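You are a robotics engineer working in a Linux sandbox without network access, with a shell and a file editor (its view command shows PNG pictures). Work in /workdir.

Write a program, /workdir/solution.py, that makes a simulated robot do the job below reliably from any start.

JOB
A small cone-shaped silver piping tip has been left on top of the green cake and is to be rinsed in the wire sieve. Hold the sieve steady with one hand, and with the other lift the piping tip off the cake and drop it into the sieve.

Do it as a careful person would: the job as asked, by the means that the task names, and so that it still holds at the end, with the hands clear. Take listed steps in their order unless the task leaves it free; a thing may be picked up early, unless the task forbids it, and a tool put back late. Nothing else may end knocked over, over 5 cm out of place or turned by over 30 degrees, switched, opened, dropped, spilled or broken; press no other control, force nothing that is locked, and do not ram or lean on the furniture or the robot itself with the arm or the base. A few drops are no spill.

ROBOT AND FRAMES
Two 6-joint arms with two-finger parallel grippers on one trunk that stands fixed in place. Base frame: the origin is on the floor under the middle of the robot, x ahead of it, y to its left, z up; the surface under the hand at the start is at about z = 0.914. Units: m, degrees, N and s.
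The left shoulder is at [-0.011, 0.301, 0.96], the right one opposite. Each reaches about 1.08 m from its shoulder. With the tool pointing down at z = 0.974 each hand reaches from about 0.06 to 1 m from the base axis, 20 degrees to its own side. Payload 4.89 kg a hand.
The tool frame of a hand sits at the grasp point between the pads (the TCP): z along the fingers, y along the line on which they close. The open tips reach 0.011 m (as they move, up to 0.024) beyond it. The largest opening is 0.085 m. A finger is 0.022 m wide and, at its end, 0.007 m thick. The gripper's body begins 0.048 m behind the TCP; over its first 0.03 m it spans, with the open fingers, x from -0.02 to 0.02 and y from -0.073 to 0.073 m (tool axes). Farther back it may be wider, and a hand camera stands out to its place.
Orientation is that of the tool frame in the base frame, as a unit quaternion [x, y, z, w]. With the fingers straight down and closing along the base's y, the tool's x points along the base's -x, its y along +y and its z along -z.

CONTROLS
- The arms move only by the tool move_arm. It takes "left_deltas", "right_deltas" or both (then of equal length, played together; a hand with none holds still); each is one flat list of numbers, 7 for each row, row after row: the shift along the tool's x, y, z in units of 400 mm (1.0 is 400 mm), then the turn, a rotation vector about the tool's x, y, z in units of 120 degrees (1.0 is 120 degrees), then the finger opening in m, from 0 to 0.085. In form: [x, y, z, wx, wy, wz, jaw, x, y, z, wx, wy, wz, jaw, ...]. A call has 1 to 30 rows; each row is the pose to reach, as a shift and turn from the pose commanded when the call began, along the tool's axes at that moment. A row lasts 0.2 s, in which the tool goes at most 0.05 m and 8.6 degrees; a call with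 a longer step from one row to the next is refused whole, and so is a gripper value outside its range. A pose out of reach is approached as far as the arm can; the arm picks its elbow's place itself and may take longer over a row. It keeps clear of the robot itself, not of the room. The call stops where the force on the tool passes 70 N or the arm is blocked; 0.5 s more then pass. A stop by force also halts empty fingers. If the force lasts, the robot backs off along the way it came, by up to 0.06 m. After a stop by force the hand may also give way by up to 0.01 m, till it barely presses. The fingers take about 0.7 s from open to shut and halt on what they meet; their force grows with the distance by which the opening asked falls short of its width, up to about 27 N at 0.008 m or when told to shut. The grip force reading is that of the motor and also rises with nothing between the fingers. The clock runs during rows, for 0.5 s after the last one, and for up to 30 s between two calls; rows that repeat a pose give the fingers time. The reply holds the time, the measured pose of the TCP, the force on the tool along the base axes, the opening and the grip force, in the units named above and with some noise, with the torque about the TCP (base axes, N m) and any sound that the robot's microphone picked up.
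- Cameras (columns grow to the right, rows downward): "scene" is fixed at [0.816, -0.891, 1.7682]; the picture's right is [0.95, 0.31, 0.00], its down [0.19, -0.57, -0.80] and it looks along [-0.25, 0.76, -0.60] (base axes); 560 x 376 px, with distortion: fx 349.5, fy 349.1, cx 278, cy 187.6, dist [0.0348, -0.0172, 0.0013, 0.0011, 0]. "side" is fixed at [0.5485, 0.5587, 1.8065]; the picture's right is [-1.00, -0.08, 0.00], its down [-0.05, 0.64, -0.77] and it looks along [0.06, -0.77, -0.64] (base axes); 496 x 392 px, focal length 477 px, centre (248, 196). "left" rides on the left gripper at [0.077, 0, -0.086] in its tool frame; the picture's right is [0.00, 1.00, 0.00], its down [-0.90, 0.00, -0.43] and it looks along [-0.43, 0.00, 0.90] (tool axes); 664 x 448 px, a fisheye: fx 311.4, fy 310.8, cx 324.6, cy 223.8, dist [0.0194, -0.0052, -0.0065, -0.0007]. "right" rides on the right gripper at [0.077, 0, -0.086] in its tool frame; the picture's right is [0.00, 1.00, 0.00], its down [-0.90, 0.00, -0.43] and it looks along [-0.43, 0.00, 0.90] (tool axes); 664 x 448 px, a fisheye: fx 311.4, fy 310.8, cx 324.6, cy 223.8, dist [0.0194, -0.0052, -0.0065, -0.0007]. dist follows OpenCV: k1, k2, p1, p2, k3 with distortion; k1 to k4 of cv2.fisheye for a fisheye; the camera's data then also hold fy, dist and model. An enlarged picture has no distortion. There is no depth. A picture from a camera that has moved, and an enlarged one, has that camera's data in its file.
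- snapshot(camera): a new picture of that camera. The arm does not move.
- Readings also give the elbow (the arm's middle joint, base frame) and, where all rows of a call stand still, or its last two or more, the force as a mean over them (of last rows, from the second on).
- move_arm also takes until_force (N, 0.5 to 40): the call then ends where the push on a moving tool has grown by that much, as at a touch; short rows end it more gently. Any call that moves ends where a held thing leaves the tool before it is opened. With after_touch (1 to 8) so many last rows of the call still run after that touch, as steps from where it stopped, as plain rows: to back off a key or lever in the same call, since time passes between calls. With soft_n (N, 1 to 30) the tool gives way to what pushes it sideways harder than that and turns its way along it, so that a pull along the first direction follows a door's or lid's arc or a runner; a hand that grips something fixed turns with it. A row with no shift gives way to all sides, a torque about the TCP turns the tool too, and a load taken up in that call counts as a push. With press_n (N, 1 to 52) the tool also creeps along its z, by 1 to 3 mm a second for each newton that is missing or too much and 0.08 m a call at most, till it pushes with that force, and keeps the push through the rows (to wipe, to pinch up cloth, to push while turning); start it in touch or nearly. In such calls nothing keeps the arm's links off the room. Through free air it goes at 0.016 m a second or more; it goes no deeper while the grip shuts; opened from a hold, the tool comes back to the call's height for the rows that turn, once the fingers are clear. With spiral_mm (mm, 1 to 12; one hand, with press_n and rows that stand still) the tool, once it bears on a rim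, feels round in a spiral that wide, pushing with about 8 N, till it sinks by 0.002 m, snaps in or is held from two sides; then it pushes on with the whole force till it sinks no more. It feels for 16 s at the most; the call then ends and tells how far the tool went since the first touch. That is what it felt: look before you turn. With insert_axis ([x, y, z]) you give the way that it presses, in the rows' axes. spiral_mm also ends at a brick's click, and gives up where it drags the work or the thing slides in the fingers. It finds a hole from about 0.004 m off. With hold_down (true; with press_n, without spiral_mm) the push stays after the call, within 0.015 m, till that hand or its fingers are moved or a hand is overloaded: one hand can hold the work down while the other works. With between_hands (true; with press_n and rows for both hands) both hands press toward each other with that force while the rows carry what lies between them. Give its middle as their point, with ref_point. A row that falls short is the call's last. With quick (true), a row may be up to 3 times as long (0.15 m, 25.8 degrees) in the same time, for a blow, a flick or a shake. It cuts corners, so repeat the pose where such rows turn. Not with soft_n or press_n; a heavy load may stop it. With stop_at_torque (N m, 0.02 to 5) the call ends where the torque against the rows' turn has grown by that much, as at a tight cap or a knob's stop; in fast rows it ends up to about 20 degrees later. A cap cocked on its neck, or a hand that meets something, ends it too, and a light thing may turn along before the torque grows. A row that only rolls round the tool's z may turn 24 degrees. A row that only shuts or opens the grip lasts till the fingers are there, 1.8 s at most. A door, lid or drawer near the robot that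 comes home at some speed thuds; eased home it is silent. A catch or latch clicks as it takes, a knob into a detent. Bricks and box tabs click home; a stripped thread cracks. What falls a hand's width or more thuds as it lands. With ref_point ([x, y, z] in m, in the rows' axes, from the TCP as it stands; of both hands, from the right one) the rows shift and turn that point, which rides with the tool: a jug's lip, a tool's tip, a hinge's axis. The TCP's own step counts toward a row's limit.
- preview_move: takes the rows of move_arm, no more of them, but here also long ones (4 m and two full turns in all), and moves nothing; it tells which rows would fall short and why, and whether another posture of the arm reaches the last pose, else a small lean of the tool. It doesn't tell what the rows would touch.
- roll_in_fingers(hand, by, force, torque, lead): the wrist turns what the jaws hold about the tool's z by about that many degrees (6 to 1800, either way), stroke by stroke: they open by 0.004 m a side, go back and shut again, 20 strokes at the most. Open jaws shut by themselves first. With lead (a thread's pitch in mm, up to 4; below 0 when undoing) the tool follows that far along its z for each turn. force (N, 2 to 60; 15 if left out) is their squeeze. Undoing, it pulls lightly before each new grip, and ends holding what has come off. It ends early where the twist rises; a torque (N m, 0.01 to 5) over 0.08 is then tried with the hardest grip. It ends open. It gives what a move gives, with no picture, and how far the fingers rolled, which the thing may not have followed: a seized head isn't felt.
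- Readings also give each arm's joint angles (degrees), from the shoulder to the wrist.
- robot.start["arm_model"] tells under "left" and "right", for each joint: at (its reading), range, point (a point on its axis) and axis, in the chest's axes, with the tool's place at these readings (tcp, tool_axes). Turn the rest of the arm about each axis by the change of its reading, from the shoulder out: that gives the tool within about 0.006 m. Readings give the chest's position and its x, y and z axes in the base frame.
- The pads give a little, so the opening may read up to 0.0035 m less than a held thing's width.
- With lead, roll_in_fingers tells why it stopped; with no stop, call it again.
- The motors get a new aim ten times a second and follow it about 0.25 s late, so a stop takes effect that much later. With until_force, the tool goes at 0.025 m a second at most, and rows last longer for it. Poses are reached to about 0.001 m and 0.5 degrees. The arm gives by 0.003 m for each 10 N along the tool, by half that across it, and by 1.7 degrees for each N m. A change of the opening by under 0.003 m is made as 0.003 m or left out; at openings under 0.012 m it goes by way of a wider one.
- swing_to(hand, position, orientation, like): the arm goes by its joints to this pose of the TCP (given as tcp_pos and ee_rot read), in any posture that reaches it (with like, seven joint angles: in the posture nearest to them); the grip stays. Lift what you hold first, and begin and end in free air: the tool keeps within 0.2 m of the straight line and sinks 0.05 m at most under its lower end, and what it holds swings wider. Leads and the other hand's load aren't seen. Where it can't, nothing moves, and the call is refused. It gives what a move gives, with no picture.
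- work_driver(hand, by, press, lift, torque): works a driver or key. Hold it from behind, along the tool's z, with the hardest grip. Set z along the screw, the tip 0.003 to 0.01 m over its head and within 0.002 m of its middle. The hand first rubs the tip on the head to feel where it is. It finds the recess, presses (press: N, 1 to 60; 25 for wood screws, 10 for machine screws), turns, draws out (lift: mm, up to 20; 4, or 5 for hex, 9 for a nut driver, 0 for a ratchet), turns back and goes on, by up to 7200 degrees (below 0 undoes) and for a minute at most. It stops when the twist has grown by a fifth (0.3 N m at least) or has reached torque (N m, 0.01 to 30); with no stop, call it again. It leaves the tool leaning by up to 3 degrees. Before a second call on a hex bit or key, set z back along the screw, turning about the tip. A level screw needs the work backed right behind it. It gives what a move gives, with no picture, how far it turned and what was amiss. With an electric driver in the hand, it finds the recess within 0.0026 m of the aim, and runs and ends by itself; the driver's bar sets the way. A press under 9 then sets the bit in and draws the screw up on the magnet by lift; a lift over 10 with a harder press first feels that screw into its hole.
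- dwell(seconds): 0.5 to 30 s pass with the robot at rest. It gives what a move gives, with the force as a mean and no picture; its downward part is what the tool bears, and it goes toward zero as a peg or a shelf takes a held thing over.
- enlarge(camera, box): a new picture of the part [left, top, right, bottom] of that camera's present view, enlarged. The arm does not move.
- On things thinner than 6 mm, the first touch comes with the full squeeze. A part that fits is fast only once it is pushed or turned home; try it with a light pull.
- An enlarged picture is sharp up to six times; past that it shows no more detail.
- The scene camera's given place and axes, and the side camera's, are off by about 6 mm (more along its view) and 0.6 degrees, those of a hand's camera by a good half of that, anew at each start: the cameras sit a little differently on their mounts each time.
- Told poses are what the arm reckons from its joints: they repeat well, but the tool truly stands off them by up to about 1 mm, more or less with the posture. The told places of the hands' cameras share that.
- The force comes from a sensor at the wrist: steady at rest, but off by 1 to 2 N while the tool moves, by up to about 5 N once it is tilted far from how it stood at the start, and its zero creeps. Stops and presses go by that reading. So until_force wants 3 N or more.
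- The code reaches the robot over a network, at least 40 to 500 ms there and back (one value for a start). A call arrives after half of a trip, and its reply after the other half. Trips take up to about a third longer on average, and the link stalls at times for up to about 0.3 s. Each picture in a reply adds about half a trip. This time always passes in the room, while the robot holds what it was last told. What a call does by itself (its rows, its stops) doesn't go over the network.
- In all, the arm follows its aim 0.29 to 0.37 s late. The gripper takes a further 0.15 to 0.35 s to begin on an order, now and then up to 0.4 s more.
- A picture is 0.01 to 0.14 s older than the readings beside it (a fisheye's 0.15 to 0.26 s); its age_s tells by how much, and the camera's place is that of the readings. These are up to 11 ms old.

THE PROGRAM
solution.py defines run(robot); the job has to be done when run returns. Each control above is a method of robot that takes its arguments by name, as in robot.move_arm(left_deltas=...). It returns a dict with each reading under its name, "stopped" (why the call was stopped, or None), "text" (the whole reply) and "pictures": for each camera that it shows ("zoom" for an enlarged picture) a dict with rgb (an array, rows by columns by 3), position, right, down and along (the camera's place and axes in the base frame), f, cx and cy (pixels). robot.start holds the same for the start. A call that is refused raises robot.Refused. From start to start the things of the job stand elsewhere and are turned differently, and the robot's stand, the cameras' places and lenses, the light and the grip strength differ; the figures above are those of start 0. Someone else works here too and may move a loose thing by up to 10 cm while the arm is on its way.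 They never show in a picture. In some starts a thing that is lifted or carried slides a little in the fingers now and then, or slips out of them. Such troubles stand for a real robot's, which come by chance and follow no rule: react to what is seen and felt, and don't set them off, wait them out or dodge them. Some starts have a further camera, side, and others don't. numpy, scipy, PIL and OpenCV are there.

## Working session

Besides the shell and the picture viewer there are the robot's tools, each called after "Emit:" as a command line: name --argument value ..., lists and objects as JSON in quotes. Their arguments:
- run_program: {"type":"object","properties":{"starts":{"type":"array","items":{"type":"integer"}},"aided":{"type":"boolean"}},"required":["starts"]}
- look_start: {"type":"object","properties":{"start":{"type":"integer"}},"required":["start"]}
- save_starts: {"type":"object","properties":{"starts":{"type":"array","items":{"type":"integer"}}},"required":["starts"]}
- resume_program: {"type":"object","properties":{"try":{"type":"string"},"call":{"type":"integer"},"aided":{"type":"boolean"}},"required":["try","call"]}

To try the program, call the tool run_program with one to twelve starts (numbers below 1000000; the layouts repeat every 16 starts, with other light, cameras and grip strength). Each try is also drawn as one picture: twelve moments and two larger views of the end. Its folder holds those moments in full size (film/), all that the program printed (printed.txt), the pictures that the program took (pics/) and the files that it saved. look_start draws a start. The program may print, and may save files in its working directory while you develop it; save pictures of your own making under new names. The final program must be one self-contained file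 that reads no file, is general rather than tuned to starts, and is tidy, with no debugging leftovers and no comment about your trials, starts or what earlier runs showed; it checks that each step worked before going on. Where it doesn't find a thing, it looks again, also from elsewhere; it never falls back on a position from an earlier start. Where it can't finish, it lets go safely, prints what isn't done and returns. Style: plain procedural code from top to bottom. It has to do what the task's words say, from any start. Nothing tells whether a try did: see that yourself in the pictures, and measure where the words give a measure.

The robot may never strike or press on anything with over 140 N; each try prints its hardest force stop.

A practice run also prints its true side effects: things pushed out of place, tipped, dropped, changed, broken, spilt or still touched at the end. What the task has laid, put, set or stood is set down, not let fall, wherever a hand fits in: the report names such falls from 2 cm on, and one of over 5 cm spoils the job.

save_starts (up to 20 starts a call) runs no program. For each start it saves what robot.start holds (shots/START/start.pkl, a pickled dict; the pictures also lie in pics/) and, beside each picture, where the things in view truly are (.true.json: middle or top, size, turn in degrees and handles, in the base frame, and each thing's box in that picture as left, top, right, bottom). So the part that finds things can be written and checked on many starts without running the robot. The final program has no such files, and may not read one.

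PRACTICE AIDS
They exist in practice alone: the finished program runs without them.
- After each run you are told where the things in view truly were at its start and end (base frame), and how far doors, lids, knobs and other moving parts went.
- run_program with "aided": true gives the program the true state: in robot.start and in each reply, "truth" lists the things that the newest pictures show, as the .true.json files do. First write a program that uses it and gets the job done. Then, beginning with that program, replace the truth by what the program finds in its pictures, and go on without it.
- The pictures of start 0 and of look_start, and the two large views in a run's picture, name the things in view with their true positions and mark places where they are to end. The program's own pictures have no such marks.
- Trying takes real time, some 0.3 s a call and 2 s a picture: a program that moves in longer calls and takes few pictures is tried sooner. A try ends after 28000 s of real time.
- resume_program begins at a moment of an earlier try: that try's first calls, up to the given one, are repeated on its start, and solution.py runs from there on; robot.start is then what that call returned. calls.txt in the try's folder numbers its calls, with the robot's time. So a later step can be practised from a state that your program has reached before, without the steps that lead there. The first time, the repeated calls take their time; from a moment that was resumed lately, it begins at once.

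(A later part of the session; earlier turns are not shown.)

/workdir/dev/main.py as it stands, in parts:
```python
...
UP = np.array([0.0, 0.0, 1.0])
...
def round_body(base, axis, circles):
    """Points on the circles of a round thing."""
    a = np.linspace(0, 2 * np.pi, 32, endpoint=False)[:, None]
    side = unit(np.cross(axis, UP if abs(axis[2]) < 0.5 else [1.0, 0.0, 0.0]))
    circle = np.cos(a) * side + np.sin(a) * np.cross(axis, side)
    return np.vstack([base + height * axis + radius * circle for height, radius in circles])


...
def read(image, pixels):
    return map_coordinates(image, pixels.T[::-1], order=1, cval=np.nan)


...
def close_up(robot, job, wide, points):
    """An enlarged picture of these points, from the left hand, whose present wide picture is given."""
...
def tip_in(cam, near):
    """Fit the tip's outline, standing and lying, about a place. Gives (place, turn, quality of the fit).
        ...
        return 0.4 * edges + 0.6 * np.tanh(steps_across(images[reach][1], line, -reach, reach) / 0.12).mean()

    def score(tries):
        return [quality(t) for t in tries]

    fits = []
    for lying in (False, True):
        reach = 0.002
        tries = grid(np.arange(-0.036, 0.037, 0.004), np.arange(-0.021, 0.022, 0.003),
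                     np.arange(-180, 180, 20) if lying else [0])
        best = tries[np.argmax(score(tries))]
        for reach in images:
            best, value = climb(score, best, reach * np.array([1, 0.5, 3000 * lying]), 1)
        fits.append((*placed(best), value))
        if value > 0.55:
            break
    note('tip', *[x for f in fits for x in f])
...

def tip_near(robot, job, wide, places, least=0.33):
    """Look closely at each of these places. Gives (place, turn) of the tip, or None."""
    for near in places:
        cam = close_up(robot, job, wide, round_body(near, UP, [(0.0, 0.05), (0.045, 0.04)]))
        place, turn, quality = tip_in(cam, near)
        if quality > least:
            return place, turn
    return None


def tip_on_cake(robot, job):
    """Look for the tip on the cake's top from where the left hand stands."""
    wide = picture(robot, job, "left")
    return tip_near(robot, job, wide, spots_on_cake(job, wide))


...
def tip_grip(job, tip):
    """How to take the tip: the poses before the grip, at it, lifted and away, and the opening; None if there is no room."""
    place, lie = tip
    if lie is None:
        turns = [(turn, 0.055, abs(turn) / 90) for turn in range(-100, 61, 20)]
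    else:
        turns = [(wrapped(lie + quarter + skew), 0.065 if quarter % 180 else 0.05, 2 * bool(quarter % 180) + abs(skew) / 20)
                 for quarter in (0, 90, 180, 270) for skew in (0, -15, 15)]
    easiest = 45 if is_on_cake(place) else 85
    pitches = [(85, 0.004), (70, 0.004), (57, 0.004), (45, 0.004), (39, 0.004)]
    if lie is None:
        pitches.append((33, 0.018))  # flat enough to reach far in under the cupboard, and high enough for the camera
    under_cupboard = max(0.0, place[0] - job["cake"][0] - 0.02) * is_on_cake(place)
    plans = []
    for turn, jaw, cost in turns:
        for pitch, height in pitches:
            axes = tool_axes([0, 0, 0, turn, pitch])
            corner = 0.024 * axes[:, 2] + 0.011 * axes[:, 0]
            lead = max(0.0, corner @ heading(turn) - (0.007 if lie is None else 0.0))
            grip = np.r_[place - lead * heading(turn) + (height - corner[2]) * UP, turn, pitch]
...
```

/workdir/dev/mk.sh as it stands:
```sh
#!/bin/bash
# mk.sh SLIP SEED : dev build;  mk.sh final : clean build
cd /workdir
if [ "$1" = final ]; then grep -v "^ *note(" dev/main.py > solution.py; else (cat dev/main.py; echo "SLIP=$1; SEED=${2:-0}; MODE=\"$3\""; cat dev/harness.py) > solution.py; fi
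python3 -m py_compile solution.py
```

```bash
cd /workdir && python3 - <<'E'
p='dev/main.py'
s=open(p).read()
s=s.replace("""(45, 0.004), (39, 0.004)]""","""(45, 0.004), (39, 0.007)]""")
s=s.replace("pitches.append((33, 0.018))","pitches.append((33, 0.021))")
old=s[s.index("def tip_near("):s.index("def tip_on_cake(")]
new='''def tip_near(robot, job, wide, places, least=0.33):
    """Look closely at each of these places. Gives (place, turn) of the best match with the tip, or None."""
    best = None
    for near in places:
        cam = close_up(robot, job, wide, round_body(near, UP, [(0.0, 0.055), (0.045, 0.045)]))
        place, turn, quality = tip_in(cam, near)
        if quality > least:
            best, least = (place, turn), quality
        if quality > 0.45:
            break
    return best


'''
s=s.replace(old,new)
s=s.replace("np.arange(-0.021, 0.022, 0.003)","np.arange(-0.03, 0.031, 0.003)")
open(p,'w').write(s)
E
cat dev/harness.py; cat dev/sum.py; dev/mk.sh None 0 tilt
```

```text
# ---- development harness
import pickle, time, traceback
OUT, LOG = [], []
def fmt(v):
    if isinstance(v, np.ndarray): return '['+' '.join(f'{x:.4g}' for x in np.round(v, 4).ravel())+']'
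    if isinstance(v, (float, np.floating)): return f'{v:.4g}'
    return str(v)
def note(*a):
    OUT.append('  '+' '.join(fmt(v) for v in a))
class Spy:
    def __init__(s, r):
        s.r = r; s.start = r.start; s.Refused = r.Refused; s.last = r.start; s.slips = 0; s.carried = 0.0
        s.rng = np.random.default_rng(int(r.start['pictures']['scene']['rgb'].sum()) + SEED)
        s.at = s.rng.uniform(*SLIP) if SLIP else None
    def tru(s, o):
        return ' '.join(f"{t['name'][-3:]}{t['centre']}y{t['yaw']}t{t['tilt']}" for t in o.get('truth', []) if t['name'] in ('sieve', 'large star piping tip'))
    def pic(s, o, name, kind):
        c = dict(o['pictures'][name]); c['rgb'] = cv2.imencode('.png', c['rgb'])[1]
        LOG.append(dict(tag=kind+':'+'/'.join(f.name for f in traceback.extract_stack()[-6:-3]), cam=c, truth={t['name']: t for t in o.get('truth', [])}, read={k: v for k, v in s.last.items() if k not in ('pictures', 'truth', 'text')}))
        OUT.append(f'  pic {len(LOG)-1} {LOG[-1]["tag"]} {s.tru(o)}')
        return o
    def snapshot(s, camera): return s.pic(s.r.snapshot(camera=camera), camera, camera)
    def enlarge(s, **k): return s.pic(s.r.enlarge(**k), 'zoom', 'zoom')
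    def dwell(s, **k):
        s.last = s.r.dwell(**k); return s.last
    def move_arm(s, **k):
        h = 'left' if 'left_deltas' in k else 'right'
        rows = np.array(k[h+'_deltas']).reshape(-1, 7); cut = False
        if s.at is not None and h == 'left' and rows[0, 6] == 0 and 0.008 < s.last['left_grip_width'] < 0.047:
            d = s.carried + np.linalg.norm(rows[:, :3], axis=1)*0.4; s.carried = d[-1]
            if 'knock' in MODE:
                s.at = None
                a = s.rng.uniform(-1, 1); up = tool_frame(s.last, 'left')[1].T @ UP
                s.r.move_arm(left_deltas=[float(v) for t in np.linspace(0.1, 1, 10) for v in (*(up*0.012/0.4*min(1, 3*t)), 0, 0, t*0.5*np.sign(a), 0)])
                s.r.move_arm(left_deltas=[0., 0, 0, 0, 0, 0, 0.05]*3)
                s.r.move_arm(left_deltas=[0., 0, -0.1, 0, 0, 0, 0.05]*2)
                s.r.move_arm(left_deltas=[float(v) for t in np.linspace(0.1, 1, 10) for v in (0, 0, 0, 0, 0, -t*0.5*np.sign(a), 0.05)])
                s.last = s.r.move_arm(left_deltas=[0., 0, 0, 0, 0, 0, 0]*3); s.last['stopped'] = 'forced'; OUT.append('FORCED SLIP knock')
                return s.last
            if d[-1] > s.at:
                i = int(np.argmax(d > s.at)); rows = rows[:i+2].copy(); rows[max(0, i-1):, 6] = 0.04; cut = True; s.at = None
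                k['left_deltas'] = [float(v) for v in rows.ravel()]
        o = s.r.move_arm(**k)
        if cut:
            OUT.append(f'FORCED SLIP at {o["left_tcp_pos"]}')
            s.r.dwell(seconds=0.7)
            o = s.r.move_arm(left_deltas=[0., 0, -0.03, 0, 0, 0, 0.04]); o = s.r.move_arm(left_deltas=[0., 0, 0, 0, 0, 0, 0]); o['stopped'] = 'forced slip'
        s.last = o
        extra = [l for l in o['text'].split('\n') if not l.startswith(('left_', 'right_', 't:', 'chest', 'left joints', 'right joints'))]
        OUT.append(f"{o['t']} {h[0]} {traceback.extract_stack()[-3].name} {o[h+'_tcp_pos']} w{o[h+'_grip_width']} {extra or ''}")
        return o
_run = run
def run(robot):
    try:
        if 'tilt' in MODE:
            t = [t for t in robot.start['truth'] if t['name'] == 'sieve'][0]; h = 'left' if t['yaw'] > 0 else 'right'
            job = {'reading': robot.start}; p0 = hand_pose(job, h); at = np.array(t['centre'])*[1, 1, 0] + 0.15*heading(t['yaw'])
            for z, st in ((1.05, 0.04), (0.947, 0.01), (1.05, 0.01)): move(robot, job, h, np.r_[at + z*UP + 0.006*heading(t['yaw']+90), 0, 90], 0.0, st)
            move(robot, job, h, p0, OPEN)
        if 'place' in MODE:
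            T = {t['name']: t for t in robot.start['truth']}; t = T['sieve']; g = np.random.default_rng(int(1e4*t['centre'][0]) + SEED)
            tip = np.r_[T['large star piping tip']['centre'][:2], CAKE_TOP]
            job = {'reading': robot.start, 'mount': {}, 'neutral': neutral_greenness(robot.start['pictures']['left']), 'sieve': np.r_[(np.array(t['centre'])-0.062*heading(t['yaw']))[:2], t['yaw'], 6.3]}
            p0 = hand_pose(job, 'left'); find_cake(robot, job); job['cake'] = np.round((job['cake']-[.835, .103, 0])/.05)*.05+[.835, .103, 0]
            to = job['cake'] + g.uniform(0.07, 0.087)*heading(g.uniform(-45, 45)) + CAKE_TOP*UP
            r2, g2, l2, a2, _ = tip_grip(job, (to, None)); d = np.r_[tip-to, 0, 0]
            for p, j, st in ((r2+d, .055, .04), (g2+d, .055, .01), (g2+d, 0, .01), (g2+d, 0, .01), (l2+d, 0, .01), (l2, 0, .01), (shifted(g2, .001*UP), 0, .005), (g2, .055, .01), (g2, .055, .01), (r2, .055, .02), (shifted(a2, [-.1, 0, .05]), OPEN, .04), (p0, OPEN, .04)): move(robot, job, 'left', p, j, st)
            OUT.append(f'FORCED SLIP placed {to-job["cake"]}')
        _run(Spy(robot))
    finally:
        pickle.dump(LOG, open('log.pkl', 'wb')); open('out.txt', 'w').write('\n'.join(OUT)+'\n')
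import sys,glob,re
for d in sorted(glob.glob(f'/workdir/runs/{sys.argv[1]}_start*'),key=lambda d:int(d.split('start')[-1])):
    L=open(d+'/out.txt').read().split('\n')
    print('==',d.split('/')[-1], open(d+'/printed.txt').read().strip()[:150])
    on=len(sys.argv)>2
    for l in L:
        if 'SLIP' in l or 'left the tool' in l: on=True
        if not on: continue
        if l.startswith('  pic'):
            t=l[l.find('tip['):] if 'tip[' in l else ''
            if t and t!=globals().get('last'): print('   T',t); last=t
        elif (l.startswith("  spot") and 0.2<float(l.split("[")[1].split()[0])<1.1 and float(l.split()[-1])>100) or l.startswith(('  tip','  bowl','  grip','FORCED')) or "['" in l: print(l[:170])
```

Emit:
run_program --starts '[0,8,3,13]' --aided true

```text
start 0: the program ran to its end; ended at 130 s after 80 calls; force stops 0; side effects: none; picture: runs/013_start0/film.png
truly, at the start (base frame, m): sieve middle [0.476, -0.314, 0.96], turned -95.0 degrees; large star piping tip middle [0.819, 0.083, 1.218], turned 45.0 degrees
truly, at the end (base frame, m): sieve middle [0.476, -0.326, 0.953], turned -97.0 degrees; large star piping tip middle [0.488, -0.293, 0.929], turned 69.0 degrees; blue icing smoother middle [0.685, -0.459, 0.915], turned -87.0 degrees; white pearl dish middle [0.715, -0.24, 0.924], turned -90.0 degrees; large gold pearl middle [0.802, -0.351, 0.925], turned -90.0 degrees; pink icing comb middle [0.68, 0.0, 0.915], turned -90.0 degrees; large gold pearl middle [0.813, -0.343, 0.925], turned -90.0 degrees; grey pearl dish middle [0.815, -0.345, 0.924], turned -90.0 degrees; large gold pearl middle [0.821, -0.355, 0.925], turned -90.0 degrees; large gold pearl middle [0.811, -0.327, 0.925], turned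 -90.0 degrees; large gold pearl middle [0.827, -0.337, 0.925], turned -90.0 degrees; large gold pearl middle [0.835, -0.349, 0.925], turned -90.0 degrees; large gold pearl middle [0.825, -0.323, 0.925], turned -90.0 degrees; ramekin middle [0.875, -0.56, 0.937], turned -90.0 degrees
truly, parts that move: turntable platter turns from 0 (shut) to 360 (open) degrees: 0 at the start, 0 to 0 on the way, 0 at the end
Done: the piping tip lies in the sieve.

start 8: the program ran to its end; ended at 99 s after 59 calls; force stops 0; side effects: none; picture: runs/013_start8/film.png
truly, at the start (base frame, m): sieve middle [0.464, -0.024, 0.96], turned -93.0 degrees; large star piping tip middle [0.829, 0.173, 1.218], turned 131.0 degrees
truly, at the end (base frame, m): sieve middle [0.465, -0.036, 0.953], turned -94.0 degrees; large star piping tip middle [0.477, -0.003, 0.93], turned 67.0 degrees; small gold pearl middle [0.658, -0.252, 0.922], turned -90.0 degrees; small gold pearl middle [0.655, -0.264, 0.922], turned -90.0 degrees; white pearl dish middle [0.665, -0.24, 0.924], turned -90.0 degrees; small gold pearl middle [0.666, -0.243, 0.922], turned -90.0 degrees; small gold pearl middle [0.662, -0.259, 0.922], turned -90.0 degrees; small gold pearl middle [0.666, -0.252, 0.922], turned -90.0 degrees; small gold pearl middle [0.676, -0.24, 0.922], turned -90.0 degrees; small gold pearl middle [0.675, -0.253, 0.922], turned -90.0 degrees; small gold pearl middle [0.681, -0.247, 0.922], turned -90.0 degrees; small gold pearl middle [0.687, -0.241, 0.922], turned -90.0 degrees; small gold pearl middle [0.688, -0.251, 0.922], turned -90.0 degrees; small gold pearl middle [0.695, -0.245, 0.922], turned -90.0 degrees; pink icing comb middle [0.63, 0.0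, 0.915], turned -90.0 degrees; blue icing smoother middle [0.635, -0.459, 0.915], turned -87.0 degrees
truly, parts that move: turntable platter turns from 0 (shut) to 360 (open) degrees: 0 at the start, 0 to 0 on the way, 0 at the end; wooden paint brush bristles turns from 0 (shut) to 55 (open) degrees: 0.3 at the start, 0.3 to 0.3 on the way, 0.3 at the end
Done: the piping tip lies in the sieve.

start 3: the program ran to its end; ended at 125 s after 58 calls; force stops 0; side effects: none; picture: runs/013_start3/film.png
truly, at the start (base frame, m): sieve middle [0.518, 0.057, 0.96], turned 98.0 degrees; large star piping tip middle [0.84, 0.102, 1.218], turned 94.0 degrees
truly, at the end (base frame, m): sieve middle [0.514, 0.068, 0.953], turned 98.0 degrees; large star piping tip middle [0.525, 0.014, 0.932], turned 2.0 degrees; small gold pearl middle [0.708, -0.202, 0.922], turned -90.0 degrees; small gold pearl middle [0.705, -0.214, 0.922], turned -90.0 degrees; small gold pearl middle [0.716, -0.193, 0.922], turned -90.0 degrees; white pearl dish middle [0.715, -0.19, 0.924], turned -90.0 degrees; small gold pearl middle [0.712, -0.209, 0.922], turned -90.0 degrees; small gold pearl middle [0.716, -0.202, 0.922], turned -90.0 degrees; small gold pearl middle [0.726, -0.19, 0.922], turned -90.0 degrees; small gold pearl middle [0.721, -0.211, 0.922], turned -90.0 degrees; small gold pearl middle [0.725, -0.203, 0.922], turned -90.0 degrees; small gold pearl middle [0.731, -0.197, 0.922], turned -90.0 degrees; small gold pearl middle [0.729, -0.21, 0.922], turned -90.0 degrees; small gold pearl middle [0.737, -0.191, 0.922], turned -90.0 degrees; small gold pearl middle [0.738, -0.201, 0.922], turned -90.0 degrees; small gold pearl middle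 [0.737, -0.209, 0.922], turned -90.0 degrees
truly, parts that move: turntable platter turns from 0 (shut) to 360 (open) degrees: 0 at the start, 0 to 0 on the way, -0 at the end; wide black brush bristles turns from 0 (shut) to 55 (open) degrees: 0.4 at the start, 0.4 to 0.4 on the way, 0.4 at the end; wooden paint brush bristles turns from 0 (shut) to 55 (open) degrees: 0.3 at the start, 0.3 to 0.3 on the way, 0.3 at the end
Done: the piping tip lies in the sieve.

start 13: the program ran to its end; ended at 100 s after 62 calls; force stops 0; side effects: none; picture: runs/013_start13/film.png
truly, at the start (base frame, m): sieve middle [0.484, -0.159, 0.96], turned 98.0 degrees; large star piping tip middle [0.815, 0.15, 1.218], turned 12.0 degrees
truly, at the end (base frame, m): sieve middle [0.479, -0.147, 0.953], turned 98.0 degrees; large star piping tip middle [0.485, -0.2, 0.932], turned -17.0 degrees; blue icing smoother middle [0.685, -0.409, 0.915], turned -87.0 degrees; small gold pearl middle [0.71, -0.222, 0.922], turned -90.0 degrees; small gold pearl middle [0.705, -0.214, 0.922], turned -90.0 degrees; small gold pearl middle [0.718, -0.219, 0.922], turned -90.0 degrees; small gold pearl middle [0.708, -0.202, 0.922], turned -90.0 degrees; small gold pearl middle [0.727, -0.22, 0.922], turned -90.0 degrees; small gold pearl middle [0.721, -0.211, 0.922], turned -90.0 degrees; small gold pearl middle [0.729, -0.21, 0.922], turned -90.0 degrees; small gold pearl middle [0.734, -0.217, 0.922], turned -90.0 degrees; white pearl dish middle [0.715, -0.19, 0.924], turned -90.0 degrees; small gold pearl middle [0.726, -0.19, 0.922], turned -90.0 degrees; small gold pearl middle [0.738, -0.201, 0.922], turned -90.0 degrees; large gold pearl middle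 [0.802, -0.301, 0.925], turned -90.0 degrees; large gold pearl middle [0.813, -0.293, 0.925], turned -90.0 degrees
truly, parts that move: turntable platter turns from 0 (shut) to 360 (open) degrees: 0 at the start, 0 to 0 on the way, -0 at the end
Done: the piping tip lies in the sieve.
```

```bash
cd /workdir && cut -c1-200 runs/013_start0/out.txt | head -150; dev/mk.sh None
```

```text
  pic 0 right:run/run/find_sieve eve[0.477, -0.327, 0.953]y-96.0t15 tip[0.819, 0.083, 1.218]y45.0t0
  sieve [0.477 -0.275 -95.75 21.3] 0.4568
18.8 l find_cake [0.4835, 0.0721, 1.4177] w0.0853 
  pic 1 left:run/run/find_cake eve[0.477, -0.327, 0.953]y-96.0t15 tip[0.819, 0.083, 1.218]y45.0t0
  cake [0.8806 0.1011 0] 0.9162
  travel right [0.4557 -0.4864 1.027 84.25 45] 0.02 0 0.02
23.4 r <genexpr> [0.4557, -0.487, 1.0274] w0.0705 
  travel left [0.488 -0.2158 1.177 -5.75 90] 0.02 0 0.02
26.8 l <genexpr> [0.4881, -0.2159, 1.1775] w0.0853 
  pic 2 left:hold_sieve/close_in_on_sieve/look_at_sieve eve[0.477, -0.327, 0.953]y-96.0t15 tip[0.819, 0.083, 1.218]y45.0t0
  pic 3 zoom:hold_sieve/close_in_on_sieve/look_at_sieve eve[0.477, -0.327, 0.953]y-96.0t15 tip[0.819, 0.083, 1.218]y45.0t0
  sieve [0.481 -0.274 -96 21.3] 0.5291
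32.9 r close_in_on_sieve [0.4602, -0.4676, 0.9991] w0.0705 
  pic 4 left:hold_sieve/close_in_on_sieve/look_at_sieve eve[0.477, -0.327, 0.953]y-96.0t15 tip[0.819, 0.083, 1.218]y45.0t0
  pic 5 zoom:hold_sieve/close_in_on_sieve/look_at_sieve eve[0.477, -0.327, 0.953]y-96.0t15 tip[0.819, 0.083, 1.218]y45.0t0
  sieve [0.4805 -0.274 -96 21.3] 0.5088
38.8 r close_in_on_sieve [0.4624, -0.4502, 0.9711] w0.0705 
  pic 6 left:hold_sieve/close_in_on_sieve/look_at_sieve eve[0.477, -0.327, 0.953]y-96.0t15 tip[0.819, 0.083, 1.218]y45.0t0
  pic 7 zoom:hold_sieve/close_in_on_sieve/look_at_sieve eve[0.477, -0.327, 0.953]y-96.0t15 tip[0.819, 0.083, 1.218]y45.0t0
  sieve [0.4805 -0.274 -96 21.3] 0.4929
44.3 r close_in_on_sieve [0.4638, -0.4358, 0.9469] w0.0705 
  pic 8 left:hold_sieve/close_in_on_sieve/look_at_sieve eve[0.477, -0.327, 0.953]y-96.0t15 tip[0.819, 0.083, 1.218]y45.0t0
  pic 9 zoom:hold_sieve/close_in_on_sieve/look_at_sieve eve[0.477, -0.327, 0.953]y-96.0t15 tip[0.819, 0.083, 1.218]y45.0t0
  sieve [0.4805 -0.2745 -97 21.3] 0.4801
49.6 r hold_sieve [0.4638, -0.4358, 0.947] w0.0261 
  pic 10 left:run/hold_sieve/look_at_sieve eve[0.476, -0.326, 0.953]y-96.0t15 tip[0.819, 0.083, 1.218]y45.0t0
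  pic 11 zoom:run/hold_sieve/look_at_sieve eve[0.476, -0.326, 0.953]y-96.0t15 tip[0.819, 0.083, 1.218]y45.0t0
  sieve [0.479 -0.273 -90.25 21.3] 0.4089
  pic 12 left:run/run/note_surroundings eve[0.476, -0.326, 0.953]y-96.0t15 tip[0.819, 0.083, 1.218]y45.0t0
  pic 13 zoom:run/note_surroundings/bowl_picture eve[0.476, -0.326, 0.953]y-96.0t15 tip[0.819, 0.083, 1.218]y45.0t0
  travel left [0.5806 0.1011 1.37 0 68] 0.02 0 0.02
56.0 l <genexpr> [0.5822, 0.1002, 1.3708] w0.0853 
  pic 14 scene:run/run/note_surroundings eve[0.476, -0.326, 0.953]y-96.0t15 tip[0.819, 0.083, 1.218]y45.0t0
  pic 15 left:run/run/note_surroundings eve[0.476, -0.326, 0.953]y-96.0t15 tip[0.819, 0.083, 1.218]y45.0t0
  pic 16 side:run/run/note_surroundings eve[0.476, -0.326, 0.953]y-96.0t15 tip[0.819, 0.083, 1.218]y45.0t0
  cake [0.8805 0.1022 0] 0.9249
  travel left [0.5822 0.1002 1.371 -0.3154 67.99] 0.02 0 0.02
58.3 l <genexpr> [0.5821, 0.1001, 1.3708] w0.0853 
  pic 17 left:bring_tip_to_sieve/find_tip_on_cake/tip_on_cake eve[0.476, -0.326, 0.953]y-96.0t15 tip[0.819, 0.083, 1.218]y45.0t0
  pic 18 zoom:find_tip_on_cake/tip_on_cake/tip_near eve[0.476, -0.326, 0.953]y-96.0t15 tip[0.819, 0.083, 1.218]y45.0t0
  tip [0.8153 0.0828 1.197] None 0.7202
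  grip [0.8131 0.0828 1.226 0 45] 0.055
  travel left [0.7601 0.0828 1.279 0 45] 0.02 0 0.02
61.6 l <genexpr> [0.7593, 0.0829, 1.2786] w0.0853 
  pic 19 left:bring_tip_to_sieve/pick_tip/line_up_with_tip eve[0.475, -0.326, 0.953]y-96.0t15 tip[0.819, 0.083, 1.218]y45.0t0
  pic 20 zoom:pick_tip/line_up_with_tip/tip_near eve[0.475, -0.326, 0.953]y-96.0t15 tip[0.819, 0.083, 1.218]y45.0t0
  tip [0.8178 0.0831 1.197] None 0.7245
  grip [0.8156 0.0831 1.226 0 45] 0.055
64.3 l pick_tip [0.7593, 0.0829, 1.2786] w0.0551 
65.9 l pick_tip [0.7838, 0.0834, 1.2577] w0.0551 
  pic 21 left:bring_tip_to_sieve/pick_tip/tip_is_still_at eve[0.475, -0.326, 0.953]y-96.0t15 tip[0.902, 0.051, 1.218]y36.0t0
  pic 22 zoom:pick_tip/tip_is_still_at/tip_near eve[0.475, -0.326, 0.953]y-96.0t15 tip[0.902, 0.051, 1.218]y36.0t0
  tip [0.8656 0.0568 1.197] None 0.2614 [0.796 0.0614 1.197] 120 0.2077
71.2 l pick_tip [0.7838, 0.0833, 1.2577] w0.0551 
72.8 l pick_tip [0.7629, 0.0823, 1.2792] w0.0551 
  travel left [0.4882 -0.2157 1.177 -5.502 89.99] 0.02 0 0.02
78.5 l <genexpr> [0.4878, -0.2152, 1.1782] w0.0853 
  pic 23 left:run/bring_tip_to_sieve/tip_is_in_sieve eve[0.475, -0.326, 0.953]y-96.0t15 tip[0.902, 0.051, 1.218]y36.0t0
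  pic 24 zoom:bring_tip_to_sieve/tip_is_in_sieve/bowl_picture eve[0.475, -0.326, 0.953]y-96.0t15 tip[0.902, 0.051, 1.218]y36.0t0
  bowl 0
  travel left [0.4882 -0.2157 1.177 -5.502 89.99] 0.02 0 0.02
80.7 l <genexpr> [0.4881, -0.2162, 1.1773] w0.0853 
  pic 25 left:run/bring_tip_to_sieve/find_fallen_tip eve[0.475, -0.326, 0.953]y-96.0t15 tip[0.902, 0.051, 1.218]y36.0t0
  travel left [0.5822 0.1002 1.371 -0.3154 67.99] 0.02 0 0.02
84.6 l <genexpr> [0.5835, 0.0991, 1.3724] w0.0853 
  pic 26 scene:run/bring_tip_to_sieve/find_fallen_tip eve[0.475, -0.326, 0.953]y-96.0t15 tip[0.902, 0.051, 1.218]y36.0t0
  spot scene [0.8941 0.008 1.197] 112
  pic 27 left:run/bring_tip_to_sieve/find_fallen_tip eve[0.475, -0.326, 0.953]y-96.0t15 tip[0.902, 0.051, 1.218]y36.0t0
  spot left [0.8854 0.0531 1.197] 592.9
  spot left [15.65 9.725 0.914] 5.397e+05
  spot left [0.9482 0.0467 1.197] 92.99
  spot left [2.518 0.9568 0.914] 956.2
  spot left [2.52 1.014 0.914] 488.1
  pic 28 side:run/bring_tip_to_sieve/find_fallen_tip eve[0.475, -0.326, 0.953]y-96.0t15 tip[0.902, 0.051, 1.218]y36.0t0
  spot side [0.9055 0.0604 1.197] 1305
  spot side [0.6326 -0.2919 0.914] 201.1
  pic 29 left:bring_tip_to_sieve/find_fallen_tip/tip_on_cake eve[0.475, -0.326, 0.953]y-96.0t15 tip[0.902, 0.051, 1.218]y36.0t0
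  pic 30 zoom:find_fallen_tip/tip_on_cake/tip_near eve[0.475, -0.326, 0.953]y-96.0t15 tip[0.902, 0.051, 1.218]y36.0t0
  tip [0.8968 0.0513 1.197] None 0.6294
  grip [0.8946 0.0513 1.226 0 45] 0.055
  travel left [0.8416 0.0513 1.279 0 45] 0.02 0 0.02
89.2 l <genexpr> [0.8407, 0.0515, 1.2779] w0.0853 
  pic 31 left:bring_tip_to_sieve/pick_tip/line_up_with_tip eve[0.475, -0.326, 0.953]y-96.0t15 tip[0.902, 0.051, 1.218]y36.0t0
  pic 32 zoom:pick_tip/line_up_with_tip/tip_near eve[0.475, -0.326, 0.953]y-96.0t15 tip[0.902, 0.051, 1.218]y36.0t0
  tip [0.9003 0.0513 1.197] None 0.5786
  grip [0.8981 0.0513 1.226 0 45] 0.055
92.0 l pick_tip [0.8409, 0.0515, 1.2779] w0.0551 
93.5 l pick_tip [0.8669, 0.0512, 1.2575] w0.0551 
  pic 33 left:bring_tip_to_sieve/pick_tip/tip_is_still_at eve[0.475, -0.326, 0.953]y-96.0t15 tip[0.902, 0.051, 1.218]y36.0t0
  pic 34 zoom:pick_tip/tip_is_still_at/tip_near eve[0.475, -0.326, 0.953]y-96.0t15 tip[0.902, 0.051, 1.218]y36.0t0
  tip [0.9003 0.0513 1.197] None 0.5627
97.5 l pick_tip [0.8976, 0.051, 1.2261] w0.0551 
99.5 l pick_tip [0.8976, 0.051, 1.2262] w0.022 
101.3 l pick_tip [0.8864, 0.0511, 1.2458] w0.022 
103.5 l pick_tip [0.716, 0.0524, 1.2453] w0.0212 
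  drop [0.479 -0.283 0.974 -15.25 78] 0.01775
  travel left [0.479 -0.283 1.07 -15.25 78] 0.02 0 0.02
107.9 l <genexpr> [0.4774, -0.2824, 1.0701] w0.0209 
109.7 l drop_in_sieve [0.4787, -0.2831, 0.9995] w0.0209 
112.0 l drop_in_sieve [0.4789, -0.2832, 0.9738] w0.0209 
113.7 l drop_in_sieve [0.479, -0.2833, 0.9738] w0.0432 
115.7 l drop_in_sieve [0.479, -0.2815, 1.0696] w0.0432 
  travel left [0.4882 -0.2157 1.177 -5.502 89.99] 0.02 0 0.02
120.0 l <genexpr> [0.488, -0.2159, 1.1775] w0.0853 
  pic 35 left:run/bring_tip_to_sieve/tip_is_in_sieve eve[0.475, -0.326, 0.953]y-96.0t15 tip[0.487, -0.293, 0.929]y68.0t92
  pic 36 zoom:bring_tip_to_sieve/tip_is_in_sieve/bowl_picture eve[0.475, -0.326, 0.953]y-96.0t15 tip[0.487, -0.293, 0.929]y68.0t92
  bowl 1270
122.9 r let_go_of_sieve [0.4635, -0.4358, 0.9473] w0.0705 
124.9 r let_go_of_sieve [0.456, -0.4858, 1.0269] w0.0705 
  pic 37 left:run/run/look_at_sieve eve[0.476, -0.326, 0.953]y-97.0t15 tip[0.488, -0.293, 0.929]y69.0t93
  pic 38 zoom:run/run/look_at_sieve eve[0.476, -0.326, 0.953]y-97.0t15 tip[0.488, -0.293, 0.929]y69.0t93
  sieve [0.481 -0.274 -96.75 21.3] 0.5248
  travel left [0.4882 -0.2157 1.177 -5.502 89.99] 0.02 0 0.02
129.2 l <genexpr> [0.4884, -0.2156, 1.1776] w0.0853 
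  pic 39 left:run/run/tip_is_in_sieve eve[0.476, -0.326, 0.953]y-97.0t15 tip[0.488, -0.293, 0.929]y69.0t93
  pic 40 zoom:run/tip_is_in_sieve/bowl_picture eve[0.476, -0.326, 0.953]y-97.0t15 tip[0.488, -0.293, 0.929]y69.0t93
  bowl 1317
```

Emit:
run_program --starts '[16,17,18,19,20,21,22,23,24,25,26,27]' --aided true

```text
start 16: the program ran to its end; ended at 138 s after 76 calls; force stops 0; side effects: none; picture: runs/014_start16/film.png
truly, at the start (base frame, m): sieve middle [0.476, -0.314, 0.96], turned -95.0 degrees; large star piping tip middle [0.819, 0.083, 1.218], turned 45.0 degrees
truly, at the end (base frame, m): sieve middle [0.476, -0.314, 0.96], turned -96.0 degrees; large star piping tip middle [0.484, -0.278, 0.929], turned 18.0 degrees; blue icing smoother middle [0.685, -0.459, 0.915], turned -87.0 degrees; white pearl dish middle [0.715, -0.24, 0.924], turned -90.0 degrees; pink icing comb middle [0.68, 0.0, 0.915], turned -90.0 degrees; large gold pearl middle [0.802, -0.351, 0.925], turned -90.0 degrees; large gold pearl middle [0.813, -0.343, 0.925], turned -90.0 degrees; grey pearl dish middle [0.815, -0.345, 0.924], turned -90.0 degrees; large gold pearl middle [0.821, -0.355, 0.925], turned -90.0 degrees; large gold pearl middle [0.811, -0.327, 0.925], turned -90.0 degrees; large gold pearl middle [0.827, -0.337, 0.925], turned -90.0 degrees; large gold pearl middle [0.825, -0.323, 0.925], turned -90.0 degrees; large gold pearl middle [0.835, -0.349, 0.925], turned -90.0 degrees; ramekin middle [0.875, -0.56, 0.937], turned -90.0 degrees
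truly, parts that move: turntable platter turns from 0 (shut) to 360 (open) degrees: 0 at the start, 0 to 0.1 on the way, 0.1 at the end
Done: the piping tip lies in the sieve.

start 17: the program ran to its end; ended at 92 s after 55 calls; force stops 0; side effects: none; picture: runs/014_start17/film.png
truly, at the start (base frame, m): sieve middle [0.464, -0.146, 0.96], turned -81.0 degrees; large star piping tip middle [0.859, 0.109, 1.218], turned -2.0 degrees
truly, at the end (base frame, m): sieve middle [0.463, -0.146, 0.96], turned -81.0 degrees; large star piping tip middle [0.441, -0.077, 0.94], turned -63.0 degrees; blue icing smoother middle [0.685, -0.409, 0.915], turned -87.0 degrees; small gold pearl middle [0.705, -0.214, 0.922], turned -90.0 degrees; small gold pearl middle [0.71, -0.222, 0.922], turned -90.0 degrees; small gold pearl middle [0.708, -0.202, 0.922], turned -90.0 degrees; small gold pearl middle [0.712, -0.209, 0.922], turned -90.0 degrees; small gold pearl middle [0.718, -0.219, 0.922], turned -90.0 degrees; small gold pearl middle [0.716, -0.202, 0.922], turned -90.0 degrees; small gold pearl middle [0.721, -0.211, 0.922], turned -90.0 degrees; small gold pearl middle [0.727, -0.22, 0.922], turned -90.0 degrees; small gold pearl middle [0.716, -0.193, 0.922], turned -90.0 degrees; white pearl dish middle [0.715, -0.19, 0.924], turned -90.0 degrees; small gold pearl middle [0.725, -0.203, 0.922], turned -90.0 degrees; small gold pearl middle [0.729, -0.21, 0.922], turned -90.0 degrees; small gold pearl middle [0.734, -0.217, 0.922], turned -90.0 degrees
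truly, parts that move: turntable platter turns from 0 (shut) to 360 (open) degrees: 0 at the start, 0 to 0 on the way, -0 at the end
Done: the piping tip lies in the sieve.

start 18: the program ran to its end; ended at 107 s after 55 calls; force stops 0; side effects: none; picture: runs/014_start18/film.png
truly, at the start (base frame, m): sieve middle [0.502, -0.286, 0.96], turned -80.0 degrees; large star piping tip middle [0.832, 0.174, 1.218], turned 126.0 degrees
truly, at the end (base frame, m): sieve middle [0.502, -0.286, 0.96], turned -80.0 degrees; large star piping tip middle [0.501, -0.249, 0.929], turned 31.0 degrees; blue icing smoother middle [0.685, -0.409, 0.915], turned -87.0 degrees; large gold pearl middle [0.802, -0.301, 0.925], turned -90.0 degrees; white pearl dish middle [0.715, -0.19, 0.924], turned -90.0 degrees; large gold pearl middle [0.813, -0.293, 0.925], turned -90.0 degrees; large gold pearl middle [0.821, -0.305, 0.925], turned -90.0 degrees; grey pearl dish middle [0.815, -0.295, 0.924], turned -90.0 degrees; large gold pearl middle [0.812, -0.277, 0.925], turned -90.0 degrees; large gold pearl middle [0.827, -0.287, 0.925], turned -90.0 degrees; large gold pearl middle [0.835, -0.299, 0.925], turned -90.0 degrees; large gold pearl middle [0.825, -0.273, 0.925], turned -90.0 degrees; ramekin middle [0.875, -0.51, 0.937], turned -90.0 degrees; pink icing comb middle [0.68, 0.05, 0.915], turned -90.0 degrees; pink sugar flower middle [0.938, -0.406, 0.922], turned -57.0 degrees
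truly, parts that move: turntable platter turns from 0 (shut) to 360 (open) degrees: 0 at the start, -0.1 to 0 on the way, -0.1 at the end
Done: the piping tip lies in the sieve.

start 19: the program ran to its end; ended at 78 s after 55 calls; force stops 0; side effects: none; picture: runs/014_start19/film.png
truly, at the start (base frame, m): sieve middle [0.518, 0.057, 0.96], turned 98.0 degrees; large star piping tip middle [0.84, 0.102, 1.218], turned 94.0 degrees
truly, at the end (base frame, m): sieve middle [0.518, 0.057, 0.96], turned 98.0 degrees; large star piping tip middle [0.533, -0.001, 0.928], turned 22.0 degrees; small gold pearl middle [0.708, -0.202, 0.922], turned -90.0 degrees; small gold pearl middle [0.705, -0.214, 0.922], turned -90.0 degrees; small gold pearl middle [0.712, -0.209, 0.922], turned -90.0 degrees; small gold pearl middle [0.716, -0.193, 0.922], turned -90.0 degrees; white pearl dish middle [0.715, -0.19, 0.924], turned -90.0 degrees; small gold pearl middle [0.71, -0.222, 0.922], turned -90.0 degrees; small gold pearl middle [0.716, -0.202, 0.922], turned -90.0 degrees; small gold pearl middle [0.718, -0.219, 0.922], turned -90.0 degrees; small gold pearl middle [0.721, -0.211, 0.922], turned -90.0 degrees; small gold pearl middle [0.726, -0.19, 0.922], turned -90.0 degrees; small gold pearl middle [0.725, -0.203, 0.922], turned -90.0 degrees; small gold pearl middle [0.731, -0.197, 0.922], turned -90.0 degrees; small gold pearl middle [0.729, -0.21, 0.922], turned -90.0 degrees; small gold pearl middle [0.727, -0.22, 0.922], turned -90.0 degrees
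truly, parts that move: turntable platter turns from 0 (shut) to 360 (open) degrees: 0 at the start, 0 to 0 on the way, 0 at the end
Done: the piping tip lies in the sieve.

start 20: the program ran to its end; ended at 83 s after 55 calls; force stops 0; side effects: none; picture: runs/014_start20/film.png
truly, at the start (base frame, m): sieve middle [0.426, -0.234, 0.96], turned 106.0 degrees; large star piping tip middle [0.765, 0.161, 1.218], turned -115.0 degrees
truly, at the end (base frame, m): sieve middle [0.426, -0.234, 0.96], turned 107.0 degrees; large star piping tip middle [0.429, -0.271, 0.939], turned -158.0 degrees; blue icing smoother middle [0.635, -0.409, 0.915], turned -87.0 degrees; large gold pearl middle [0.752, -0.301, 0.925], turned -90.0 degrees; white pearl dish middle [0.665, -0.19, 0.924], turned -90.0 degrees; large gold pearl middle [0.763, -0.293, 0.925], turned -90.0 degrees; large gold pearl middle [0.771, -0.305, 0.925], turned -90.0 degrees; grey pearl dish middle [0.765, -0.295, 0.924], turned -90.0 degrees; large gold pearl middle [0.762, -0.277, 0.925], turned -90.0 degrees; large gold pearl middle [0.777, -0.287, 0.925], turned -90.0 degrees; large gold pearl middle [0.785, -0.299, 0.925], turned -90.0 degrees; large gold pearl middle [0.775, -0.273, 0.925], turned -90.0 degrees; ramekin middle [0.825, -0.51, 0.937], turned -90.0 degrees; pink icing comb middle [0.63, 0.05, 0.915], turned -90.0 degrees
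truly, parts that move: turntable platter turns from 0 (shut) to 360 (open) degrees: 0 at the start, -0.1 to 0 on the way, -0.1 at the end
Done: the piping tip lies in the sieve.

start 21: the program ran to its end; ended at 104 s after 55 calls; force stops 0; side effects: none; picture: runs/014_start21/film.png
truly, at the start (base frame, m): sieve middle [0.469, -0.136, 0.96], turned 89.0 degrees; large star piping tip middle [0.815, 0.08, 1.218], turned 19.0 degrees
truly, at the end (base frame, m): sieve middle [0.471, -0.136, 0.96], turned 89.0 degrees; large star piping tip middle [0.493, -0.191, 0.926], turned -164.0 degrees; blue icing smoother middle [0.635, -0.459, 0.915], turned -87.0 degrees; small gold pearl middle [0.655, -0.264, 0.922], turned -90.0 degrees; small gold pearl middle [0.66, -0.272, 0.922], turned -90.0 degrees; small gold pearl middle [0.658, -0.252, 0.922], turned -90.0 degrees; small gold pearl middle [0.662, -0.259, 0.922], turned -90.0 degrees; small gold pearl middle [0.668, -0.269, 0.922], turned -90.0 degrees; small gold pearl middle [0.671, -0.261, 0.922], turned -90.0 degrees; small gold pearl middle [0.677, -0.27, 0.922], turned -90.0 degrees; small gold pearl middle [0.666, -0.243, 0.922], turned -90.0 degrees; white pearl dish middle [0.665, -0.24, 0.924], turned -90.0 degrees; small gold pearl middle [0.675, -0.253, 0.922], turned -90.0 degrees; small gold pearl middle [0.679, -0.26, 0.922], turned -90.0 degrees; small gold pearl middle [0.684, -0.267, 0.922], turned -90.0 degrees; small gold pearl middle [0.676, -0.24, 0.922], turned -90.0 degrees
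truly, parts that move: turntable platter turns from 0 (shut) to 360 (open) degrees: 0 at the start, 0 to 0 on the way, 0 at the end
Done: the piping tip lies in the sieve.

start 22: the program ran to its end; ended at 107 s after 59 calls; force stops 0; side effects: none; picture: runs/014_start22/film.png
truly, at the start (base frame, m): sieve middle [0.533, -0.063, 0.96], turned 87.0 degrees; large star piping tip middle [0.832, 0.178, 1.218], turned 93.0 degrees
truly, at the end (base frame, m): sieve middle [0.533, -0.063, 0.96], turned 88.0 degrees; large star piping tip middle [0.531, -0.094, 0.939], turned -27.0 degrees; small gold pearl middle [0.705, -0.214, 0.922], turned -90.0 degrees; small gold pearl middle [0.71, -0.222, 0.922], turned -90.0 degrees; small gold pearl middle [0.708, -0.202, 0.922], turned -90.0 degrees; small gold pearl middle [0.712, -0.209, 0.922], turned -90.0 degrees; blue icing smoother middle [0.685, -0.409, 0.915], turned -87.0 degrees; small gold pearl middle [0.718, -0.219, 0.922], turned -90.0 degrees; small gold pearl middle [0.716, -0.202, 0.922], turned -90.0 degrees; small gold pearl middle [0.721, -0.211, 0.922], turned -90.0 degrees; small gold pearl middle [0.727, -0.22, 0.922], turned -90.0 degrees; small gold pearl middle [0.716, -0.193, 0.922], turned -90.0 degrees; white pearl dish middle [0.715, -0.19, 0.924], turned -90.0 degrees; small gold pearl middle [0.725, -0.203, 0.922], turned -90.0 degrees; small gold pearl middle [0.729, -0.21, 0.922], turned -90.0 degrees; small gold pearl middle [0.734, -0.217, 0.922], turned -90.0 degrees
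truly, parts that move: turntable platter turns from 0 (shut) to 360 (open) degrees: 0 at the start, 0 to 0.1 on the way, 0.1 at the end
Done: the piping tip lies in the sieve.

start 23: the program ran to its end; ended at 100 s after 55 calls; force stops 0; side effects: none; picture: runs/014_start23/film.png
truly, at the start (base frame, m): sieve middle [0.516, -0.037, 0.96], turned 86.0 degrees; large star piping tip middle [0.823, 0.151, 1.218], turned -95.0 degrees
truly, at the end (base frame, m): sieve middle [0.518, -0.037, 0.96], turned 85.0 degrees; large star piping tip middle [0.534, -0.092, 0.926], turned 10.0 degrees; blue icing smoother middle [0.685, -0.359, 0.915], turned -87.0 degrees; small gold pearl middle [0.705, -0.164, 0.922], turned -90.0 degrees; small gold pearl middle [0.71, -0.172, 0.922], turned -90.0 degrees; small gold pearl middle [0.708, -0.152, 0.922], turned -90.0 degrees; small gold pearl middle [0.718, -0.169, 0.922], turned -90.0 degrees; small gold pearl middle [0.721, -0.161, 0.922], turned -90.0 degrees; small gold pearl middle [0.727, -0.17, 0.922], turned -90.0 degrees; white pearl dish middle [0.715, -0.14, 0.924], turned -90.0 degrees; small gold pearl middle [0.729, -0.16, 0.922], turned -90.0 degrees; small gold pearl middle [0.734, -0.167, 0.922], turned -90.0 degrees; small gold pearl middle [0.726, -0.14, 0.922], turned -90.0 degrees; small gold pearl middle [0.738, -0.151, 0.922], turned -90.0 degrees; pink icing comb middle [0.68, 0.1, 0.915], turned -90.0 degrees; large gold pearl middle [0.802, -0.251, 0.925], turned -90.0 degrees
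truly, parts that move: turntable platter turns from 0 (shut) to 360 (open) degrees: 0 at the start, 0 to 0.1 on the way, 0.1 at the end
Done: the piping tip lies in the sieve.

start 24: the program ran to its end; ended at 98 s after 55 calls; force stops 0; side effects: none; picture: runs/014_start24/film.png
truly, at the start (base frame, m): sieve middle [0.464, -0.024, 0.96], turned -93.0 degrees; large star piping tip middle [0.829, 0.173, 1.218], turned 131.0 degrees
truly, at the end (base frame, m): sieve middle [0.464, -0.024, 0.96], turned -93.0 degrees; large star piping tip middle [0.473, 0.016, 0.928], turned 28.0 degrees; small gold pearl middle [0.658, -0.252, 0.922], turned -90.0 degrees; white pearl dish middle [0.665, -0.24, 0.924], turned -90.0 degrees; small gold pearl middle [0.666, -0.243, 0.922], turned -90.0 degrees; small gold pearl middle [0.676, -0.24, 0.922], turned -90.0 degrees; small gold pearl middle [0.687, -0.241, 0.922], turned -90.0 degrees; pink icing comb middle [0.63, 0.0, 0.915], turned -90.0 degrees; blue icing smoother middle [0.635, -0.459, 0.915], turned -87.0 degrees; small paint bowl middle [0.678, 0.279, 0.937], turned -90.0 degrees; green cake middle [0.835, 0.103, 1.122], turned -90.0 degrees; large gold pearl middle [0.761, -0.327, 0.925], turned -90.0 degrees; large gold pearl middle [0.752, -0.351, 0.925], turned -90.0 degrees; large gold pearl middle [0.763, -0.343, 0.925], turned -90.0 degrees; large gold pearl middle [0.775, -0.323, 0.925], turned -90.0 degrees; grey pearl dish middle [0.765, -0.345, 0.924], turned -90.0 degrees
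truly, parts that move: turntable platter turns from 0 (shut) to 360 (open) degrees: 0 at the start, 0 to 0 on the way, -0 at the end; wooden paint brush bristles turns from 0 (shut) to 55 (open) degrees: 0.3 at the start, 0.3 to 0.3 on the way, 0.3 at the end
Done: the piping tip lies in the sieve.

start 25: the program ran to its end; ended at 81 s after 55 calls; force stops 0; side effects: none; picture: runs/014_start25/film.png
truly, at the start (base frame, m): sieve middle [0.536, -0.137, 0.96], turned 93.0 degrees; large star piping tip middle [0.887, 0.206, 1.218], turned 47.0 degrees
truly, at the end (base frame, m): sieve middle [0.536, -0.136, 0.96], turned 93.0 degrees; large star piping tip middle [0.523, -0.205, 0.928], turned 14.0 degrees; blue icing smoother middle [0.735, -0.409, 0.915], turned -87.0 degrees; small gold pearl middle [0.758, -0.202, 0.922], turned -90.0 degrees; small gold pearl middle [0.777, -0.22, 0.922], turned -90.0 degrees; small gold pearl middle [0.779, -0.21, 0.922], turned -90.0 degrees; white pearl dish middle [0.765, -0.19, 0.924], turned -90.0 degrees; large gold pearl middle [0.852, -0.301, 0.925], turned -90.0 degrees; large gold pearl middle [0.863, -0.293, 0.925], turned -90.0 degrees; large gold pearl middle [0.862, -0.277, 0.925], turned -90.0 degrees; grey pearl dish middle [0.865, -0.295, 0.924], turned -90.0 degrees; large gold pearl middle [0.871, -0.305, 0.925], turned -90.0 degrees; pink icing comb middle [0.73, 0.05, 0.915], turned -90.0 degrees; large gold pearl middle [0.877, -0.287, 0.925], turned -90.0 degrees; large gold pearl middle [0.875, -0.273, 0.925], turned -90.0 degrees; large gold pearl middle [0.885, -0.299, 0.925], turned -90.0 degrees
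truly, parts that move: turntable platter turns from 0 (shut) to 360 (open) degrees: 0 at the start, 0 to 0 on the way, 0 at the end
Done: the piping tip lies in the sieve.

start 26: the program ran to its end; ended at 88 s after 55 calls; force stops 0; side effects: none; picture: runs/014_start26/film.png
truly, at the start (base frame, m): sieve middle [0.515, -0.17, 0.96], turned 87.0 degrees; large star piping tip middle [0.818, 0.213, 1.218], turned 114.0 degrees
truly, at the end (base frame, m): sieve middle [0.517, -0.17, 0.96], turned 87.0 degrees; large star piping tip middle [0.533, -0.222, 0.926], turned 34.0 degrees; blue icing smoother middle [0.685, -0.359, 0.915], turned -87.0 degrees; white pearl dish middle [0.715, -0.14, 0.924], turned -90.0 degrees; large gold pearl middle [0.802, -0.251, 0.925], turned -90.0 degrees; large gold pearl middle [0.813, -0.243, 0.925], turned -90.0 degrees; large gold pearl middle [0.821, -0.255, 0.925], turned -90.0 degrees; large gold pearl middle [0.812, -0.227, 0.925], turned -90.0 degrees; grey pearl dish middle [0.815, -0.245, 0.924], turned -90.0 degrees; large gold pearl middle [0.825, -0.223, 0.925], turned -90.0 degrees; large gold pearl middle [0.827, -0.237, 0.925], turned -90.0 degrees; large gold pearl middle [0.835, -0.249, 0.925], turned -90.0 degrees; pink icing comb middle [0.68, 0.1, 0.915], turned -90.0 degrees; ramekin middle [0.875, -0.46, 0.937], turned -90.0 degrees
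truly, parts that move: turntable platter turns from 0 (shut) to 360 (open) degrees: 0 at the start, 0 to 0 on the way, -0 at the end
Done: the piping tip lies in the sieve.

start 27: the program ran to its end; ended at 97 s after 55 calls; force stops 0; side effects: none; picture: runs/014_start27/film.png
truly, at the start (base frame, m): sieve middle [0.574, -0.106, 0.96], turned -91.0 degrees; large star piping tip middle [0.91, 0.147, 1.218], turned -47.0 degrees
truly, at the end (base frame, m): sieve middle [0.574, -0.106, 0.96], turned -92.0 degrees; large star piping tip middle [0.58, -0.071, 0.929], turned -162.0 degrees; blue icing smoother middle [0.735, -0.359, 0.915], turned -87.0 degrees; small gold pearl middle [0.755, -0.164, 0.922], turned -90.0 degrees; small gold pearl middle [0.758, -0.152, 0.922], turned -90.0 degrees; small gold pearl middle [0.768, -0.169, 0.922], turned -90.0 degrees; small gold pearl middle [0.771, -0.161, 0.922], turned -90.0 degrees; small gold pearl middle [0.777, -0.17, 0.922], turned -90.0 degrees; white pearl dish middle [0.765, -0.14, 0.924], turned -90.0 degrees; small gold pearl middle [0.779, -0.16, 0.922], turned -90.0 degrees; small gold pearl middle [0.784, -0.167, 0.922], turned -90.0 degrees; small gold pearl middle [0.776, -0.14, 0.922], turned -90.0 degrees; small gold pearl middle [0.788, -0.151, 0.922], turned -90.0 degrees; pink icing comb middle [0.73, 0.1, 0.915], turned -90.0 degrees; large gold pearl middle [0.852, -0.251, 0.925], turned -90.0 degrees; large gold pearl middle [0.862, -0.227, 0.925], turned -90.0 degrees
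truly, parts that move: turntable platter turns from 0 (shut) to 360 (open) degrees: 0 at the start, 0 to 0 on the way, 0 at the end
Done: the piping tip lies in the sieve.
```

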